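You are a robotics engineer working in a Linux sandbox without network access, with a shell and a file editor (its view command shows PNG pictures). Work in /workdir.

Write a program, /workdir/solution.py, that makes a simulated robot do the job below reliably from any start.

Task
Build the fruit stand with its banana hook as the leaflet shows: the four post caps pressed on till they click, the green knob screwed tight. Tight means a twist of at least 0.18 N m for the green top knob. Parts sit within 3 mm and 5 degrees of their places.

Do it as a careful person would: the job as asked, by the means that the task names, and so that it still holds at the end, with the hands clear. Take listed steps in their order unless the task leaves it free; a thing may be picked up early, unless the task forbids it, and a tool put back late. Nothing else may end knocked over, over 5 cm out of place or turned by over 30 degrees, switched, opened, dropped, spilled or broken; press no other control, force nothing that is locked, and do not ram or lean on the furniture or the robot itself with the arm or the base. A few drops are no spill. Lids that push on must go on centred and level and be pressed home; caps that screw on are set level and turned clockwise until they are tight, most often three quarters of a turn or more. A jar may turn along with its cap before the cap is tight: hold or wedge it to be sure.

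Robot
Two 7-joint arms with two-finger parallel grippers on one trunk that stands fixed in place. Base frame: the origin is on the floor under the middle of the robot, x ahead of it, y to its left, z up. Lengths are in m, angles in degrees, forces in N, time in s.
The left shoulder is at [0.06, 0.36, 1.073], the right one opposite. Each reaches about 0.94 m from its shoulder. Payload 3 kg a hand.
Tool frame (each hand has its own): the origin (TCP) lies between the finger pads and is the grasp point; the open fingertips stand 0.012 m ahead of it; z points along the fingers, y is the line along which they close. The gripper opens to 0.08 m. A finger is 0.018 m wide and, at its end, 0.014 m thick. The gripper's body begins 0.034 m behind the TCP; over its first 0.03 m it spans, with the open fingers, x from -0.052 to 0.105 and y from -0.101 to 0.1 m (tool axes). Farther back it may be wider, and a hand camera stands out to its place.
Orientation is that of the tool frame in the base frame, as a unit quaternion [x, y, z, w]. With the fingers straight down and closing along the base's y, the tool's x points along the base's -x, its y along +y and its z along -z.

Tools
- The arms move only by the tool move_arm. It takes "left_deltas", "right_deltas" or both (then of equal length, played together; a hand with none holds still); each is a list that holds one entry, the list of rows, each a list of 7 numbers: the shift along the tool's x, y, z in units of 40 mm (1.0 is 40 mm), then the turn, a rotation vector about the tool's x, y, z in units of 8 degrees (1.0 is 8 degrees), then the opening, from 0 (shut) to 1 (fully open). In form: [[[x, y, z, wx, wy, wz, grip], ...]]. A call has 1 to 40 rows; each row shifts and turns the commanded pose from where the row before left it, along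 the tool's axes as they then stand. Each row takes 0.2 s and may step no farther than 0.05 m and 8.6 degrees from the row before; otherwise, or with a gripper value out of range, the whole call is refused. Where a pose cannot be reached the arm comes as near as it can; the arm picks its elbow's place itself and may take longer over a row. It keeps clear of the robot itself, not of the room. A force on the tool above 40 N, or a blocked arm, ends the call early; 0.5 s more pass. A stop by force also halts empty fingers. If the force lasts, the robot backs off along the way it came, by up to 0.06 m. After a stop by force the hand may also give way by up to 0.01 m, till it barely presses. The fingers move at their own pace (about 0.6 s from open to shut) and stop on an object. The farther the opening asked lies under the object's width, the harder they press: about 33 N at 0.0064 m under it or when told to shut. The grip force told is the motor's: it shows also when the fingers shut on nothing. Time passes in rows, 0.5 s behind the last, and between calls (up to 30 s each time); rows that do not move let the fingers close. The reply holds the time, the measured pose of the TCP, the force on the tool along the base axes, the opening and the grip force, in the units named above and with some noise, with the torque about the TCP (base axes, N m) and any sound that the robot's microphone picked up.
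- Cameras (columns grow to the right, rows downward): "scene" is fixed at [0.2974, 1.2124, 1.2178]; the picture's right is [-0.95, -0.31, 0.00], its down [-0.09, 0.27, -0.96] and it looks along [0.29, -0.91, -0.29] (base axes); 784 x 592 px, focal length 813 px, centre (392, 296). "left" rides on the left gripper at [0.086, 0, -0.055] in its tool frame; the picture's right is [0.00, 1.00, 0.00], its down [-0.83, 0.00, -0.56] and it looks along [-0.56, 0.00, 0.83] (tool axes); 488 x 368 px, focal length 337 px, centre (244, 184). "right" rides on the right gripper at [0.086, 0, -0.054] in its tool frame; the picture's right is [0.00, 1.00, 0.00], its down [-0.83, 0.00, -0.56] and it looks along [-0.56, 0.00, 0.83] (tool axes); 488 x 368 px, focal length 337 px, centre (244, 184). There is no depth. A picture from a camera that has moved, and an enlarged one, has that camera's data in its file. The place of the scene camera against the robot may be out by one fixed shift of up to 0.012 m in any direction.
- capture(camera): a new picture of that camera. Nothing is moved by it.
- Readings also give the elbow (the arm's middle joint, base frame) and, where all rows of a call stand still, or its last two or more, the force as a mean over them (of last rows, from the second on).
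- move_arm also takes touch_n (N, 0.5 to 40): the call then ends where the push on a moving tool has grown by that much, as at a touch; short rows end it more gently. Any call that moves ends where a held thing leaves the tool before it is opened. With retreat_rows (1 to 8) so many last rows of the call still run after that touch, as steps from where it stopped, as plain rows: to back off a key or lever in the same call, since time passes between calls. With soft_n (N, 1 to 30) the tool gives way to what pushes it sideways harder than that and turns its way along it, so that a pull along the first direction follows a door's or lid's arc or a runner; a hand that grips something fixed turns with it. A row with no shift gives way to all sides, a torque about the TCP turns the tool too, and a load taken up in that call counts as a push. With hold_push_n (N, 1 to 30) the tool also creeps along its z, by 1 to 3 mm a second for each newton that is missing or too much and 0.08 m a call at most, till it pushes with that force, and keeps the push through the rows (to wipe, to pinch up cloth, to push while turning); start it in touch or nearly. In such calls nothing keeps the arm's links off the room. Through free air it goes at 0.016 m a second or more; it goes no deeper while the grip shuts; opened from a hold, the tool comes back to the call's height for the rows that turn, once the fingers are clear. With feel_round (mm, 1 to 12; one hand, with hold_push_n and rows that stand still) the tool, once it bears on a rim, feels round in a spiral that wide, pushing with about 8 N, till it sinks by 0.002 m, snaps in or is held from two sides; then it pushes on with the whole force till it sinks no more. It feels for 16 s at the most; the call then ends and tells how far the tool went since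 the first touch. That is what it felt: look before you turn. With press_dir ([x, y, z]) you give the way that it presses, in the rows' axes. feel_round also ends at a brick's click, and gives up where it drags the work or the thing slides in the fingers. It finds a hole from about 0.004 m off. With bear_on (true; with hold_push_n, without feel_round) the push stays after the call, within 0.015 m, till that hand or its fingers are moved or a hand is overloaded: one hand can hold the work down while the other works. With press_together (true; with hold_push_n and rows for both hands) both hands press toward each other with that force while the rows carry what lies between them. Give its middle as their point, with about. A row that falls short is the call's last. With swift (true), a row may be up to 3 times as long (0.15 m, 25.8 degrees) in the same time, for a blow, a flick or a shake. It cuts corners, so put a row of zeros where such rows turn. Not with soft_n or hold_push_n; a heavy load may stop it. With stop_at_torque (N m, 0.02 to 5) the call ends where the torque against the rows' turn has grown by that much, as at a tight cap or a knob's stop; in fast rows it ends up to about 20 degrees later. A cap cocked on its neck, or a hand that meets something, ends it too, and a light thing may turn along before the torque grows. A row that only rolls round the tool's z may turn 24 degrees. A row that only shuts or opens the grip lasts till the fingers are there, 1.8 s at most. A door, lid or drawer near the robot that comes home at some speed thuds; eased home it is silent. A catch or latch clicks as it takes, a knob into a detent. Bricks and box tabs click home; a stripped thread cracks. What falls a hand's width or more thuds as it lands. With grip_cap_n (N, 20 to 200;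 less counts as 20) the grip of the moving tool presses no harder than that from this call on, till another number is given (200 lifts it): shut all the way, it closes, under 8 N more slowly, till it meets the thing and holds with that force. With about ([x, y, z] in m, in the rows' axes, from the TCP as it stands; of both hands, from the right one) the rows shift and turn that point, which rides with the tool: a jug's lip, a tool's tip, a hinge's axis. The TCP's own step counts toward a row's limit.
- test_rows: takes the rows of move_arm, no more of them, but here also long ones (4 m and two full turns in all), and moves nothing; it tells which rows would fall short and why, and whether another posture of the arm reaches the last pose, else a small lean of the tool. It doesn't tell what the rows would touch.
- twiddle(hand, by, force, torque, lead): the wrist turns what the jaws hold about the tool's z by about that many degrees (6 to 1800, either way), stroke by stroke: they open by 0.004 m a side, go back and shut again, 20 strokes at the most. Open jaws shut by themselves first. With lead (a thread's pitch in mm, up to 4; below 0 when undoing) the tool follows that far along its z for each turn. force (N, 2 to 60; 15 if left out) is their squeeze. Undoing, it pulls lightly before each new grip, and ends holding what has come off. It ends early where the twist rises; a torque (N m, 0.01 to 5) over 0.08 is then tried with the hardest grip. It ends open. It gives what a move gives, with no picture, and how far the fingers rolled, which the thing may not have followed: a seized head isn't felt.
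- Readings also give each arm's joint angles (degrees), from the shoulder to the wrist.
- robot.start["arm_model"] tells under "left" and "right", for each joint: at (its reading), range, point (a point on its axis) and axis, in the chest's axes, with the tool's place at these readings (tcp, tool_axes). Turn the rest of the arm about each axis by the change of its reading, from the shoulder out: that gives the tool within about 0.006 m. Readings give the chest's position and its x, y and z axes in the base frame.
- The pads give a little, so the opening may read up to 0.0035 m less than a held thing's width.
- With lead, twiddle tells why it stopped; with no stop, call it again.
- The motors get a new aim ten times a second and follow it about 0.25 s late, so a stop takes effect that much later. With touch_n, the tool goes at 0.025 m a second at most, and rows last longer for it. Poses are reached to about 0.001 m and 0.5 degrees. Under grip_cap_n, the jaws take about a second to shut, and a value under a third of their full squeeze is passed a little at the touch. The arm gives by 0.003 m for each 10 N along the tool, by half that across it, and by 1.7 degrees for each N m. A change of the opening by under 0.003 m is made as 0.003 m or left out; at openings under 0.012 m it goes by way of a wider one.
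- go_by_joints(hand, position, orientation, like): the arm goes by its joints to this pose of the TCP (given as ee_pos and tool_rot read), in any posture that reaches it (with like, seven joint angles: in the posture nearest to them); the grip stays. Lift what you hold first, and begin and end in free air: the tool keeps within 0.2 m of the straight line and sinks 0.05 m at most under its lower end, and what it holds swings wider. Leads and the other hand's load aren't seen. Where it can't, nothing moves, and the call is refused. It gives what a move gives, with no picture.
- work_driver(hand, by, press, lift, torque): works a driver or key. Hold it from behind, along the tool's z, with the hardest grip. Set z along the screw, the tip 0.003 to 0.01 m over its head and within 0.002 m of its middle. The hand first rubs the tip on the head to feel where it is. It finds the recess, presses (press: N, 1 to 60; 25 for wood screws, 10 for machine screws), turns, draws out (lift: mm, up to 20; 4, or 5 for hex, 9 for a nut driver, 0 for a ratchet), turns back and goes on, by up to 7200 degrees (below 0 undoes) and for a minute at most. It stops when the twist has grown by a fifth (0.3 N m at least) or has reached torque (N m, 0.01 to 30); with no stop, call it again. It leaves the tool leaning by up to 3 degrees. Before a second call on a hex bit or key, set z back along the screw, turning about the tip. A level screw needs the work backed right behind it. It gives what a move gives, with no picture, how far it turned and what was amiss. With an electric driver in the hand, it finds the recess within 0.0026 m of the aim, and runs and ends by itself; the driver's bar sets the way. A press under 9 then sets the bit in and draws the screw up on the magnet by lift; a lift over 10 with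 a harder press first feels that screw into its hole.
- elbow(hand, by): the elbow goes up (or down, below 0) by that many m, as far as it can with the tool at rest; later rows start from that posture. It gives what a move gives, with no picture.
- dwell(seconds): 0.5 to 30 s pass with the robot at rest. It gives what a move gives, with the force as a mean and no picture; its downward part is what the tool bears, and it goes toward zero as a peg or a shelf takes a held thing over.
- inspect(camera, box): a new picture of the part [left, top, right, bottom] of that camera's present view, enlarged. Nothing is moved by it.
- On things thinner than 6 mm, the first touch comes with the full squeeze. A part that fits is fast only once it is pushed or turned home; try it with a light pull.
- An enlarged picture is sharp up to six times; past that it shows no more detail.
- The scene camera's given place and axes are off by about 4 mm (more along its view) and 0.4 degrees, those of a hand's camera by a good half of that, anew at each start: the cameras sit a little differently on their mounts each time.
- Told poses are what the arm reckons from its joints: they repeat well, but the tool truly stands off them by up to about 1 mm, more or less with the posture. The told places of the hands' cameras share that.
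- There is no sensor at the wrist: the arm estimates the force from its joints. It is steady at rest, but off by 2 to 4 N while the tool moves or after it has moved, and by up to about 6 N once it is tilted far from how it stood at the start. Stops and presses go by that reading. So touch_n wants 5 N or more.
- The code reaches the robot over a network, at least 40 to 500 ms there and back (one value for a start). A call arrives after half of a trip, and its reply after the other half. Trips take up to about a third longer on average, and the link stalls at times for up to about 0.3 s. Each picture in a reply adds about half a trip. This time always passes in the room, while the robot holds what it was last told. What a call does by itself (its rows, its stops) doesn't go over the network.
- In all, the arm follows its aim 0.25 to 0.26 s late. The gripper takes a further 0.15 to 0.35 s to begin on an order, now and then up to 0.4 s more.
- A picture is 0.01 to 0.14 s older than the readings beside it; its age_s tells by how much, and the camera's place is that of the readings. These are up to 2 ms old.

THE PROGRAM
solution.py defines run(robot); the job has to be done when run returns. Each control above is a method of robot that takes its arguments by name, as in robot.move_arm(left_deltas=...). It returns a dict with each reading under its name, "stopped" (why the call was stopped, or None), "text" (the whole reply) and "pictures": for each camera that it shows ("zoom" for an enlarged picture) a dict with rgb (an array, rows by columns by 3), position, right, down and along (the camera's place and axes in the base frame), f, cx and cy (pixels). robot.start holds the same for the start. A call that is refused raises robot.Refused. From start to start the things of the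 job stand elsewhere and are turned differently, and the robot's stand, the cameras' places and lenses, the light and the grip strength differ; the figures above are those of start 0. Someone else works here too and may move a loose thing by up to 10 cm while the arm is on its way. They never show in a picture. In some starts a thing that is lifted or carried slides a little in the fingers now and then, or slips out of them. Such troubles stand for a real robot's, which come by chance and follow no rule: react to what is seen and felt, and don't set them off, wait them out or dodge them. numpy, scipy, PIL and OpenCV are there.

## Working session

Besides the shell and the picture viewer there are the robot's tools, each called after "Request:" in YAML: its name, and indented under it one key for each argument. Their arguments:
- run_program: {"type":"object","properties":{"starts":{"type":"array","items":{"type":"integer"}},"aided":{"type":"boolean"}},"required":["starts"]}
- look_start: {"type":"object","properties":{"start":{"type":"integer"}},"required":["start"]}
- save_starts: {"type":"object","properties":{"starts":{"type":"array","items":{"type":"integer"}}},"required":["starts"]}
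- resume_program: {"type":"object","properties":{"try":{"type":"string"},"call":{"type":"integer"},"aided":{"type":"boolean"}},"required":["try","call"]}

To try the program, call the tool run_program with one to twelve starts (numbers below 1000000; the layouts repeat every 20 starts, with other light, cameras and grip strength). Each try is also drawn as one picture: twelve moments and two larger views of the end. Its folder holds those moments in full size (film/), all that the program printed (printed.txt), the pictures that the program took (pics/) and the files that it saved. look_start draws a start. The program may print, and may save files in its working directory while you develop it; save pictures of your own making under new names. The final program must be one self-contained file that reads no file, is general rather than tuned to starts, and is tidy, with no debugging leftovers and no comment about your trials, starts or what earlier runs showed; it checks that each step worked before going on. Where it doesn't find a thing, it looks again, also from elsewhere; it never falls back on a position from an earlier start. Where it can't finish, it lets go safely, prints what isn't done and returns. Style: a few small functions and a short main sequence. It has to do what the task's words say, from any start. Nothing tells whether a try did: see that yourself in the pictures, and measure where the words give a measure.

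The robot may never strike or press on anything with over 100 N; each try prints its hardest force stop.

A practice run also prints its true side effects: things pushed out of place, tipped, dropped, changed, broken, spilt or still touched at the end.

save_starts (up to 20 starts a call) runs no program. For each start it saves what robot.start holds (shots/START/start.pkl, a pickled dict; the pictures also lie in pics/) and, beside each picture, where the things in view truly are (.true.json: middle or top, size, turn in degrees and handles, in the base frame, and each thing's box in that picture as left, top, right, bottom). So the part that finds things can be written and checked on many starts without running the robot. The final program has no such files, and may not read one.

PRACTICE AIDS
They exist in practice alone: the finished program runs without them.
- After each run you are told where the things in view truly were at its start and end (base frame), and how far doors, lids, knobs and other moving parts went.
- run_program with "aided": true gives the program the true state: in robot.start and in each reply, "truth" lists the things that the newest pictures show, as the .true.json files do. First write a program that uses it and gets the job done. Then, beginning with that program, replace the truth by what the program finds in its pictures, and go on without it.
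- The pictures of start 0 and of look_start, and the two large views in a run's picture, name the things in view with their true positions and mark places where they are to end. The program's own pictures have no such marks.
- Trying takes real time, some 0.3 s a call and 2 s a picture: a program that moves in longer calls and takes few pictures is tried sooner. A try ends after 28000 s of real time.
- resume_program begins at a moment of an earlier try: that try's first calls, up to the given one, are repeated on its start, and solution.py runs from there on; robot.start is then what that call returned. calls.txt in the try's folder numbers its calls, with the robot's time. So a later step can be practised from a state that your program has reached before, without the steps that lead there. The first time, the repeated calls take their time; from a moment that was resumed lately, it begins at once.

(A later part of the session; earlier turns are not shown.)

Request:
run_program:
  starts: [130,131,132,133,134,135,136,137,138,139]

```text
start 130: the program ran to its end; ended at 1108 s after 601 calls; force stops 0; side effects: none; picture: runs/027_start130/film.png
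truly, at the start (base frame, m): bamboo base with posts middle [0.76, 0.023, 0.788], turned -88.0 degrees; long dark board middle [0.867, 0.325, 0.765], turned -90.0 degrees; floor slat middle [0.713, 0.325, 0.755], turned -90.0 degrees; long dark board middle [0.829, 0.325, 0.765], turned -90.0 degrees; floor slat middle [0.669, 0.325, 0.755], turned -90.0 degrees; long dark board middle [0.791, 0.325, 0.765], turned -90.0 degrees; floor slat middle [0.625, 0.325, 0.755], turned -90.0 degrees; long dark board middle [0.753, 0.325, 0.765], turned -90.0 degrees; floor slat middle [0.581, 0.325, 0.755], turned -90.0 degrees; end board with hand slot middle [0.859, -0.227, 0.782], turned -89.0 degrees; notched bearer middle [0.698, -0.159, 0.758], turned -89.0 degrees; end board with hand slot middle [0.819, -0.227, 0.782], turned -89.0 degrees; notched bearer middle [0.699, -0.204, 0.758], turned -89.0 degrees; mast middle [0.841, -0.377, 0.873], turned -89.0 degrees; banana hook arm middle [0.697, -0.259, 0.76], turned -89.0 degrees; green top knob middle [0.61, -0.36, 0.761], turned -89.0 degrees
truly, at the end (base frame, m): bamboo base with posts middle [0.759, 0.023, 0.788], turned -88.0 degrees; long dark board middle [0.651, 0.017, 0.811], turned -88.0 degrees; floor slat middle [0.683, 0.02, 0.775], turned -88.0 degrees; long dark board middle [0.821, 0.024, 0.811], turned -88.0 degrees; floor slat middle [0.719, 0.022, 0.775], turned -88.0 degrees; long dark board middle [0.651, 0.017, 0.777], turned -88.0 degrees; floor slat middle [0.754, 0.023, 0.775], turned -88.0 degrees; long dark board middle [0.821, 0.024, 0.777], turned -88.0 degrees; floor slat middle [0.79, 0.024, 0.775], turned -88.0 degrees; end board with hand slot middle [0.74, -0.09, 0.794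], turned -178.0 degrees; notched bearer middle [0.739, -0.038, 0.764], turned -88.0 degrees; end board with hand slot middle [0.732, 0.134, 0.794], turned -178.0 degrees; notched bearer middle [0.734, 0.083, 0.764], turned -88.0 degrees; mast middle [0.858, 0.027, 0.886], turned -88.0 degrees; banana hook arm middle [0.793, 0.026, 0.99], turned -89.0 degrees; green top knob middle [0.855, 0.027, 1.014], turned -172.0 degrees
The fruit stand is built.

start 131: the program ran to its end; ended at 1037 s after 597 calls; force stops 0; side effects: none; picture: runs/027_start131/film.png
truly, at the start (base frame, m): bamboo base with posts middle [0.762, 0.013, 0.788], turned -88.0 degrees; long dark board middle [0.867, 0.325, 0.765], turned -90.0 degrees; floor slat middle [0.713, 0.325, 0.755], turned -90.0 degrees; long dark board middle [0.829, 0.325, 0.765], turned -90.0 degrees; floor slat middle [0.669, 0.325, 0.755], turned -90.0 degrees; long dark board middle [0.791, 0.325, 0.765], turned -90.0 degrees; floor slat middle [0.625, 0.325, 0.755], turned -90.0 degrees; long dark board middle [0.753, 0.325, 0.765], turned -90.0 degrees; floor slat middle [0.581, 0.325, 0.755], turned -90.0 degrees; end board with hand slot middle [0.866, -0.241, 0.782], turned -93.0 degrees; notched bearer middle [0.709, -0.164, 0.758], turned -93.0 degrees; end board with hand slot middle [0.826, -0.239, 0.782], turned -93.0 degrees; notched bearer middle [0.707, -0.209, 0.758], turned -93.0 degrees; mast middle [0.839, -0.39, 0.873], turned -93.0 degrees; banana hook arm middle [0.702, -0.264, 0.76], turned -93.0 degrees; green top knob middle [0.61, -0.36, 0.761], turned -93.0 degrees
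truly, at the end (base frame, m): bamboo base with posts middle [0.76, 0.012, 0.788], turned -88.0 degrees; long dark board middle [0.652, 0.008, 0.811], turned -88.0 degrees; floor slat middle [0.684, 0.009, 0.775], turned -88.0 degrees; long dark board middle [0.822, 0.014, 0.811], turned -88.0 degrees; floor slat middle [0.72, 0.01, 0.775], turned -88.0 degrees; long dark board middle [0.652, 0.008, 0.777], turned -88.0 degrees; floor slat middle [0.756, 0.012, 0.775], turned -88.0 degrees; long dark board middle [0.822, 0.014, 0.777], turned -88.0 degrees; floor slat middle [0.791, 0.012, 0.775], turned -88.0 degrees; end board with hand slot middle [0.74, -0.101, 0.794], turned -178.0 degrees; notched bearer middle [0.739, -0.049, 0.764], turned -88.0 degrees; end board with hand slot middle [0.733, 0.124, 0.794], turned -178.0 degrees; notched bearer middle [0.735, 0.072, 0.764], turned -88.0 degrees; mast middle [0.86, 0.015, 0.886], turned -88.0 degrees; banana hook arm middle [0.795, 0.014, 0.99], turned -89.0 degrees; green top knob middle [0.856, 0.015, 1.014], turned -175.0 degrees
The fruit stand is built.

start 132: the program ran to its end; ended at 1097 s after 421 calls; force stops 0; side effects: none; picture: runs/027_start132/film.png
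truly, at the start (base frame, m): bamboo base with posts middle [0.735, 0.02, 0.788], turned -90.0 degrees; long dark board middle [0.862, 0.312, 0.765], turned -92.0 degrees; floor slat middle [0.708, 0.316, 0.755], turned -92.0 degrees; long dark board middle [0.824, 0.313, 0.765], turned -92.0 degrees; floor slat middle [0.664, 0.317, 0.755], turned -92.0 degrees; long dark board middle [0.786, 0.314, 0.765], turned -92.0 degrees; floor slat middle [0.62, 0.319, 0.755], turned -92.0 degrees; long dark board middle [0.748, 0.315, 0.765], turned -92.0 degrees; floor slat middle [0.576, 0.32, 0.755], turned -92.0 degrees; end board with hand slot middle [0.876, -0.235, 0.782], turned -87.0 degrees; notched bearer middle [0.713, -0.173, 0.758], turned -87.0 degrees; end board with hand slot middle [0.836, -0.237, 0.782], turned -87.0 degrees; notched bearer middle [0.715, -0.218, 0.758], turned -87.0 degrees; mast middle [0.863, -0.386, 0.873], turned -87.0 degrees; banana hook arm middle [0.715, -0.273, 0.76], turned -87.0 degrees; green top knob middle [0.632, -0.377, 0.761], turned -87.0 degrees
truly, at the end (base frame, m): bamboo base with posts middle [0.644, 0.001, 0.788], turned -90.0 degrees; long dark board middle [0.862, 0.312, 0.765], turned -92.0 degrees; floor slat middle [0.603, 0.001, 0.775], turned -90.0 degrees; long dark board middle [0.824, 0.313, 0.765], turned -92.0 degrees; floor slat middle [0.638, 0.001, 0.775], turned -90.0 degrees; long dark board middle [0.786, 0.314, 0.765], turned -92.0 degrees; floor slat middle [0.62, 0.319, 0.755], turned -92.0 degrees; long dark board middle [0.748, 0.315, 0.765], turned -92.0 degrees; floor slat middle [0.675, 0.001, 0.775], turned -90.0 degrees; end board with hand slot middle [0.876, -0.235, 0.782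], turned -87.0 degrees; notched bearer middle [0.62, -0.059, 0.764], turned -90.0 degrees; end board with hand slot middle [0.836, -0.237, 0.782], turned -87.0 degrees; notched bearer middle [0.621, 0.061, 0.764], turned -90.0 degrees; mast middle [0.863, -0.386, 0.873], turned -87.0 degrees; banana hook arm middle [0.715, -0.273, 0.76], turned -87.0 degrees; green top knob middle [0.632, -0.377, 0.761], turned -87.0 degrees
Setback: the slat can't be got at.
Setback: the slat is not to be found.
Setback: the slat can't be got at.
Setback: the right arm stopped on its way: out of reach.
Setback: the right arm stopped on its way: out of reach.
Setback: the right arm stopped on its way: out of reach.
Stopped: a step went wrong six times. Not built in: knob (1), cap (4), mast (1), hook arm (1), slat (1), end board (2), long board (4).

start 133: the program ran to its end; ended at 1160 s after 602 calls; force stops 0; side effects: none; picture: runs/027_start133/film.png
truly, at the start (base frame, m): bamboo base with posts middle [0.785, 0.012, 0.788], turned -87.0 degrees; long dark board middle [0.861, 0.307, 0.765], turned -91.0 degrees; floor slat middle [0.707, 0.309, 0.755], turned -91.0 degrees; long dark board middle [0.823, 0.307, 0.765], turned -91.0 degrees; floor slat middle [0.663, 0.309, 0.755], turned -91.0 degrees; long dark board middle [0.785, 0.308, 0.765], turned -91.0 degrees; floor slat middle [0.619, 0.31, 0.755], turned -91.0 degrees; long dark board middle [0.747, 0.308, 0.765], turned -91.0 degrees; floor slat middle [0.575, 0.311, 0.755], turned -91.0 degrees; end board with hand slot middle [0.88, -0.232, 0.782], turned -88.0 degrees; notched bearer middle [0.718, -0.167, 0.758], turned -88.0 degrees; end board with hand slot middle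 [0.84, -0.233, 0.782], turned -88.0 degrees; notched bearer middle [0.719, -0.212, 0.758], turned -88.0 degrees; mast middle [0.865, -0.382, 0.873], turned -88.0 degrees; banana hook arm middle [0.719, -0.267, 0.76], turned -88.0 degrees; green top knob middle [0.634, -0.369, 0.761], turned -88.0 degrees
truly, at the end (base frame, m): bamboo base with posts middle [0.784, 0.012, 0.788], turned -87.0 degrees; long dark board middle [0.677, 0.005, 0.811], turned -87.0 degrees; floor slat middle [0.707, 0.007, 0.775], turned -87.0 degrees; long dark board middle [0.846, 0.015, 0.811], turned -87.0 degrees; floor slat middle [0.743, 0.01, 0.775], turned -87.0 degrees; long dark board middle [0.676, 0.006, 0.777], turned -87.0 degrees; floor slat middle [0.778, 0.012, 0.775], turned -87.0 degrees; long dark board middle [0.846, 0.015, 0.777], turned -87.0 degrees; floor slat middle [0.814, 0.013, 0.775], turned -87.0 degrees; end board with hand slot middle [0.767, -0.101, 0.794], turned -176.0 degrees; notched bearer middle [0.764, -0.049, 0.764], turned -87.0 degrees; end board with hand slot middle [0.755, 0.123, 0.794], turned -177.0 degrees; notched bearer middle [0.757, 0.071, 0.764], turned -87.0 degrees; mast middle [0.884, 0.018, 0.886], turned 3.0 degrees; banana hook arm middle [0.819, 0.015, 0.99], turned -88.0 degrees; green top knob middle [0.88, 0.018, 1.014], turned -168.0 degrees
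The fruit stand is built.

start 134: the program ran to its end; ended at 1190 s after 602 calls; force stops 0; side effects: none; picture: runs/027_start134/film.png
truly, at the start (base frame, m): bamboo base with posts middle [0.77, 0.02, 0.788], turned -86.0 degrees; long dark board middle [0.87, 0.314, 0.765], turned -91.0 degrees; floor slat middle [0.716, 0.317, 0.755], turned -91.0 degrees; long dark board middle [0.832, 0.315, 0.765], turned -91.0 degrees; floor slat middle [0.672, 0.318, 0.755], turned -91.0 degrees; long dark board middle [0.794, 0.316, 0.765], turned -91.0 degrees; floor slat middle [0.628, 0.319, 0.755], turned -91.0 degrees; long dark board middle [0.756, 0.317, 0.765], turned -91.0 degrees; floor slat middle [0.584, 0.32, 0.755], turned -91.0 degrees; end board with hand slot middle [0.865, -0.229, 0.782], turned -86.0 degrees; notched bearer middle [0.701, -0.17, 0.758], turned -86.0 degrees; end board with hand slot middle [0.825, -0.231, 0.782], turned -86.0 degrees; notched bearer middle [0.704, -0.214, 0.758], turned -86.0 degrees; mast middle [0.856, -0.38, 0.873], turned -86.0 degrees; banana hook arm middle [0.706, -0.27, 0.76], turned -86.0 degrees; green top knob middle [0.625, -0.375, 0.761], turned -86.0 degrees
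truly, at the end (base frame, m): bamboo base with posts middle [0.769, 0.021, 0.788], turned -86.0 degrees; long dark board middle [0.662, 0.011, 0.811], turned -86.0 degrees; floor slat middle [0.693, 0.014, 0.775], turned -86.0 degrees; long dark board middle [0.832, 0.024, 0.811], turned -86.0 degrees; floor slat middle [0.729, 0.017, 0.775], turned -86.0 degrees; long dark board middle [0.662, 0.012, 0.777], turned -86.0 degrees; floor slat middle [0.765, 0.02, 0.775], turned -86.0 degrees; long dark board middle [0.832, 0.024, 0.777], turned -86.0 degrees; floor slat middle [0.8, 0.022, 0.775], turned -86.0 degrees; end board with hand slot middle [0.755, -0.093, 0.794], turned -176.0 degrees; notched bearer middle [0.751, -0.041, 0.764], turned -86.0 degrees; end board with hand slot middle [0.738, 0.13, 0.794], turned -176.0 degrees; notched bearer middle [0.742, 0.079, 0.764], turned -86.0 degrees; mast middle [0.869, 0.028, 0.886], turned 4.0 degrees; banana hook arm middle [0.803, 0.024, 0.99], turned -87.0 degrees; green top knob middle [0.865, 0.028, 1.014], turned -168.0 degrees
The fruit stand is built.

start 135: the program ran to its end; ended at 1051 s after 604 calls; force stops 0; side effects: none; picture: runs/027_start135/film.png
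truly, at the start (base frame, m): bamboo base with posts middle [0.746, 0.024, 0.788], turned -89.0 degrees; long dark board middle [0.867, 0.325, 0.765], turned -90.0 degrees; floor slat middle [0.713, 0.325, 0.755], turned -90.0 degrees; long dark board middle [0.829, 0.325, 0.765], turned -90.0 degrees; floor slat middle [0.669, 0.325, 0.755], turned -90.0 degrees; long dark board middle [0.791, 0.325, 0.765], turned -90.0 degrees; floor slat middle [0.625, 0.325, 0.755], turned -90.0 degrees; long dark board middle [0.753, 0.325, 0.765], turned -90.0 degrees; floor slat middle [0.581, 0.325, 0.755], turned -90.0 degrees; end board with hand slot middle [0.863, -0.235, 0.782], turned -87.0 degrees; notched bearer middle [0.699, -0.174, 0.758], turned -87.0 degrees; end board with hand slot middle [0.823, -0.237, 0.782], turned -87.0 degrees; notched bearer middle [0.702, -0.219, 0.758], turned -87.0 degrees; mast middle [0.851, -0.386, 0.873], turned -87.0 degrees; banana hook arm middle [0.702, -0.274, 0.76], turned -87.0 degrees; green top knob middle [0.62, -0.378, 0.761], turned -87.0 degrees
truly, at the end (base frame, m): bamboo base with posts middle [0.744, 0.023, 0.788], turned -89.0 degrees; long dark board middle [0.636, 0.021, 0.811], turned -89.0 degrees; floor slat middle [0.668, 0.022, 0.775], turned -89.0 degrees; long dark board middle [0.806, 0.023, 0.811], turned -89.0 degrees; floor slat middle [0.704, 0.023, 0.775], turned -89.0 degrees; long dark board middle [0.636, 0.021, 0.777], turned -89.0 degrees; floor slat middle [0.74, 0.023, 0.775], turned -89.0 degrees; long dark board middle [0.806, 0.023, 0.777], turned -89.0 degrees; floor slat middle [0.775, 0.023, 0.775], turned -89.0 degrees; end board with hand slot middle [0.722, -0.089,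 0.794], turned -179.0 degrees; notched bearer middle [0.722, -0.038, 0.764], turned -89.0 degrees; end board with hand slot middle [0.72, 0.135, 0.794], turned -179.0 degrees; notched bearer middle [0.721, 0.083, 0.764], turned -89.0 degrees; mast middle [0.844, 0.025, 0.886], turned 1.0 degrees; banana hook arm middle [0.779, 0.025, 0.99], turned -90.0 degrees; green top knob middle [0.84, 0.025, 1.014], turned -173.0 degrees
The fruit stand is built.

start 136: the program ran to its end; ended at 1068 s after 600 calls; force stops 0; side effects: none; picture: runs/027_start136/film.png
truly, at the start (base frame, m): bamboo base with posts middle [0.71, 0.033, 0.788], turned -89.0 degrees; long dark board middle [0.868, 0.322, 0.765], turned -91.0 degrees; floor slat middle [0.714, 0.324, 0.755], turned -91.0 degrees; long dark board middle [0.83, 0.323, 0.765], turned -91.0 degrees; floor slat middle [0.67, 0.325, 0.755], turned -91.0 degrees; long dark board middle [0.792, 0.323, 0.765], turned -91.0 degrees; floor slat middle [0.626, 0.326, 0.755], turned -91.0 degrees; long dark board middle [0.754, 0.324, 0.765], turned -91.0 degrees; floor slat middle [0.582, 0.326, 0.755], turned -91.0 degrees; end board with hand slot middle [0.865, -0.235, 0.782], turned -90.0 degrees; notched bearer middle [0.705, -0.165, 0.758], turned -90.0 degrees; end board with hand slot middle [0.825, -0.235, 0.782], turned -90.0 degrees; notched bearer middle [0.705, -0.21, 0.758], turned -90.0 degrees; mast middle [0.845, -0.385, 0.873], turned -90.0 degrees; banana hook arm middle [0.703, -0.265, 0.76], turned -90.0 degrees; green top knob middle [0.615, -0.365, 0.761], turned -90.0 degrees
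truly, at the end (base frame, m): bamboo base with posts middle [0.709, 0.033, 0.788], turned -89.0 degrees; long dark board middle [0.602, 0.03, 0.811], turned -89.0 degrees; floor slat middle [0.633, 0.031, 0.775], turned -89.0 degrees; long dark board middle [0.771, 0.034, 0.811], turned -89.0 degrees; floor slat middle [0.668, 0.032, 0.775], turned -89.0 degrees; long dark board middle [0.601, 0.031, 0.777], turned -89.0 degrees; floor slat middle [0.705, 0.032, 0.775], turned -89.0 degrees; long dark board middle [0.771, 0.032, 0.777], turned -89.0 degrees; floor slat middle [0.74, 0.033, 0.775], turned -89.0 degrees; end board with hand slot middle [0.688, -0.079, 0.794], turned -179.0 degrees; notched bearer middle [0.687, -0.028, 0.764], turned -89.0 degrees; end board with hand slot middle [0.684, 0.144, 0.794], turned -179.0 degrees; notched bearer middle [0.685, 0.093, 0.764], turned -89.0 degrees; mast middle [0.809, 0.035, 0.886], turned 1.0 degrees; banana hook arm middle [0.744, 0.034, 0.99], turned -90.0 degrees; green top knob middle [0.805, 0.034, 1.014], turned -175.0 degrees
The fruit stand is built.

start 137: the program ran to its end; ended at 1901 s after 927 calls; force stops 0; side effects: none; picture: runs/027_start137/film.png
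truly, at the start (base frame, m): bamboo base with posts middle [0.72, 0.029, 0.788], turned -90.0 degrees; long dark board middle [0.867, 0.325, 0.765], turned -90.0 degrees; floor slat middle [0.713, 0.325, 0.755], turned -90.0 degrees; long dark board middle [0.829, 0.325, 0.765], turned -90.0 degrees; floor slat middle [0.669, 0.325, 0.755], turned -90.0 degrees; long dark board middle [0.791, 0.325, 0.765], turned -90.0 degrees; floor slat middle [0.625, 0.325, 0.755], turned -90.0 degrees; long dark board middle [0.753, 0.325, 0.765], turned -90.0 degrees; floor slat middle [0.581, 0.325, 0.755], turned -90.0 degrees; end board with hand slot middle [0.865, -0.235, 0.782], turned -90.0 degrees; notched bearer middle [0.705, -0.165, 0.758], turned -90.0 degrees; end board with hand slot middle [0.825, -0.235, 0.782], turned -90.0 degrees; notched bearer middle [0.705, -0.21, 0.758], turned -90.0 degrees; mast middle [0.845, -0.385, 0.873], turned -90.0 degrees; banana hook arm middle [0.703, -0.265, 0.76], turned -90.0 degrees; green top knob middle [0.615, -0.365, 0.761], turned -90.0 degrees
truly, at the end (base frame, m): bamboo base with posts middle [0.718, 0.028, 0.788], turned -90.0 degrees; long dark board middle [0.611, 0.027, 0.811], turned -90.0 degrees; floor slat middle [0.714, 0.027, 0.775], turned -90.0 degrees; long dark board middle [0.78, 0.027, 0.811], turned -90.0 degrees; floor slat middle [0.75, 0.027, 0.775], turned -91.0 degrees; floor slat middle [0.642, 0.027, 0.775], turned -90.0 degrees; long dark board middle [0.78, 0.028, 0.777], turned -90.0 degrees; floor slat middle [0.678, 0.027, 0.775], turned -90.0 degrees; end board with hand slot middle [0.695, -0.085, 0.794], turned -180.0 degrees; notched bearer middle [0.695, -0.033, 0.764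], turned -90.0 degrees; end board with hand slot middle [0.694, 0.14, 0.794], turned -180.0 degrees; notched bearer middle [0.696, 0.088, 0.764], turned -90.0 degrees; mast middle [0.818, 0.028, 0.886], turned 0.0 degrees; banana hook arm middle [0.753, 0.028, 0.99], turned -91.0 degrees; green top knob middle [0.814, 0.028, 1.014], turned -179.0 degrees; dark post cap middle [0.78, 0.14, 0.839], turned -60.0 degrees
Setback: the slat is not where it was.
Setback: the slat is not in the left hand.
Setback: the slat is not in the left hand.
Setback: the end board is not where it was.
Setback: the end board is not in the right hand.
Setback: the left arm stopped on its way: stopped in row 3 (left hand): the held thing left the tool.
Setback: the left arm stopped on its way: stopped in row 5 (left hand): the held thing left the tool.
The fruit stand is built.

start 138: the program ran to its end; ended at 1304 s after 742 calls; force stops 0; side effects: fc knob on the floor; picture: runs/027_start138/film.png
truly, at the start (base frame, m): bamboo base with posts middle [0.764, 0.033, 0.788], turned -87.0 degrees; long dark board middle [0.867, 0.325, 0.765], turned -90.0 degrees; floor slat middle [0.713, 0.325, 0.755], turned -90.0 degrees; long dark board middle [0.829, 0.325, 0.765], turned -90.0 degrees; floor slat middle [0.669, 0.325, 0.755], turned -90.0 degrees; long dark board middle [0.791, 0.325, 0.765], turned -90.0 degrees; floor slat middle [0.625, 0.325, 0.755], turned -90.0 degrees; long dark board middle [0.753, 0.325, 0.765], turned -90.0 degrees; floor slat middle [0.581, 0.325, 0.755], turned -90.0 degrees; end board with hand slot middle [0.865, -0.235, 0.782], turned -90.0 degrees; notched bearer middle [0.705, -0.165, 0.758], turned -90.0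 degrees; end board with hand slot middle [0.825, -0.235, 0.782], turned -90.0 degrees; notched bearer middle [0.705, -0.21, 0.758], turned -90.0 degrees; mast middle [0.845, -0.385, 0.873], turned -90.0 degrees; banana hook arm middle [0.703, -0.265, 0.76], turned -90.0 degrees; green top knob middle [0.615, -0.365, 0.761], turned -90.0 degrees
truly, at the end (base frame, m): bamboo base with posts middle [0.643, 0.0, 0.788], turned -90.0 degrees; long dark board middle [0.536, 0.0, 0.811], turned -90.0 degrees; floor slat middle [0.567, -0.001, 0.775], turned -90.0 degrees; long dark board middle [0.705, 0.0, 0.811], turned -90.0 degrees; floor slat middle [0.602, 0.0, 0.775], turned -90.0 degrees; long dark board middle [0.536, -0.001, 0.777], turned -90.0 degrees; floor slat middle [0.638, 0.0, 0.775], turned -90.0 degrees; long dark board middle [0.705, 0.0, 0.777], turned -90.0 degrees; floor slat middle [0.674, -0.001, 0.775], turned -90.0 degrees; end board with hand slot middle [0.621, -0.111, 0.794], turned -180.0 degrees; notched bearer middle [0.62, -0.06, 0.764], turned -90.0 degrees; end board with hand slot middle [0.619, 0.113, 0.794], turned 180.0 degrees; notched bearer middle [0.621, 0.06, 0.764], turned -90.0 degrees; mast middle [0.745, 0.001, 0.886], turned 0.0 degrees; banana hook arm middle [0.681, 0.001, 0.988], turned -90.0 degrees; green top knob middle [0.664, -0.42, 0.015], turned 131.0 degrees
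Setback: the right arm stopped on its way: stopped in row 7 (right hand): the held thing left the tool.
Setback: the knob can't be got at.
Setback: the knob is not where it was.
Setback: the knob is not where it was.
Setback: the knob is not where it was.
Setback: the knob is not where it was.
Stopped: a step went wrong six times. Not built in: knob (1).

start 139: the program ran to its end; ended at 1570 s after 806 calls; force stops 1, the hardest at 40 N; side effects: none; picture: runs/027_start139/film.png
truly, at the start (base frame, m): bamboo base with posts middle [0.788, 0.02, 0.788], turned -96.0 degrees; long dark board middle [0.867, 0.325, 0.765], turned -90.0 degrees; floor slat middle [0.713, 0.325, 0.755], turned -90.0 degrees; long dark board middle [0.829, 0.325, 0.765], turned -90.0 degrees; floor slat middle [0.669, 0.325, 0.755], turned -90.0 degrees; long dark board middle [0.791, 0.325, 0.765], turned -90.0 degrees; floor slat middle [0.625, 0.325, 0.755], turned -90.0 degrees; long dark board middle [0.753, 0.325, 0.765], turned -90.0 degrees; floor slat middle [0.581, 0.325, 0.755], turned -90.0 degrees; end board with hand slot middle [0.865, -0.235, 0.782], turned -90.0 degrees; notched bearer middle [0.705, -0.165, 0.758], turned -90.0 degrees; end board with hand slot middle [0.825, -0.235, 0.782], turned -90.0 degrees; notched bearer middle [0.705, -0.21, 0.758], turned -90.0 degrees; mast middle [0.845, -0.385, 0.873], turned -90.0 degrees; banana hook arm middle [0.703, -0.265, 0.76], turned -90.0 degrees; green top knob middle [0.615, -0.365, 0.761], turned -90.0 degrees
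truly, at the end (base frame, m): bamboo base with posts middle [0.788, 0.021, 0.788], turned -96.0 degrees; long dark board middle [0.68, 0.032, 0.811], turned -96.0 degrees; floor slat middle [0.712, 0.028, 0.775], turned -96.0 degrees; long dark board middle [0.849, 0.013, 0.811], turned -96.0 degrees; floor slat middle [0.748, 0.024, 0.775], turned -96.0 degrees; long dark board middle [0.681, 0.031, 0.777], turned -96.0 degrees; floor slat middle [0.783, 0.021, 0.775], turned -96.0 degrees; long dark board middle [0.85, 0.013, 0.777], turned -96.0 degrees; floor slat middle [0.819, 0.016, 0.775], turned -96.0 degrees; end board with hand slot middle [0.753, -0.088, 0.794], turned 174.0 degrees; notched bearer middle [0.759, -0.037, 0.764], turned -96.0 degrees; end board with hand slot middle [0.777, 0.135, 0.794], turned -6.0 degrees; notched bearer middle [0.772, 0.082, 0.764], turned -96.0 degrees; mast middle [0.887, 0.01, 0.886], turned -6.0 degrees; banana hook arm middle [0.822, 0.018, 0.99], turned -97.0 degrees; green top knob middle [0.883, 0.011, 1.014], turned 177.0 degrees
Setback: the bearer is not in the right hand.
Setback: the stand did not slide all the way.
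Setback: the right arm stopped on its way: stopped in row 8 (right hand): the held thing left the tool.
The fruit stand is built.
```

```bash
cd /workdir; ls; ls dev; ls -d */ | head -50
```

```text
dev
dev_023
dev_025
final_027.py
pics
runs
shots
solution.py
start0
arm.py
build.sh
cell.py
ed.py
ev.sh
fake.py
final.sh
fk2.py
fkall.sh
geo.py
head.txt
hooks.py
k.sh
lib.py
m0.py
main.py
mont.py
ov.py
refit.py
search.py
shapes.py
slips.py
steps.py
sv.py
t.sh
t1.py
t2.py
t3.py
t4.py
t5.py
t6.py
t7.py
t8.py
t9.py
tr.sh
tri.py
util.py
vis.py
dev/
dev_023/
dev_025/
pics/
runs/
shots/
start0/
```

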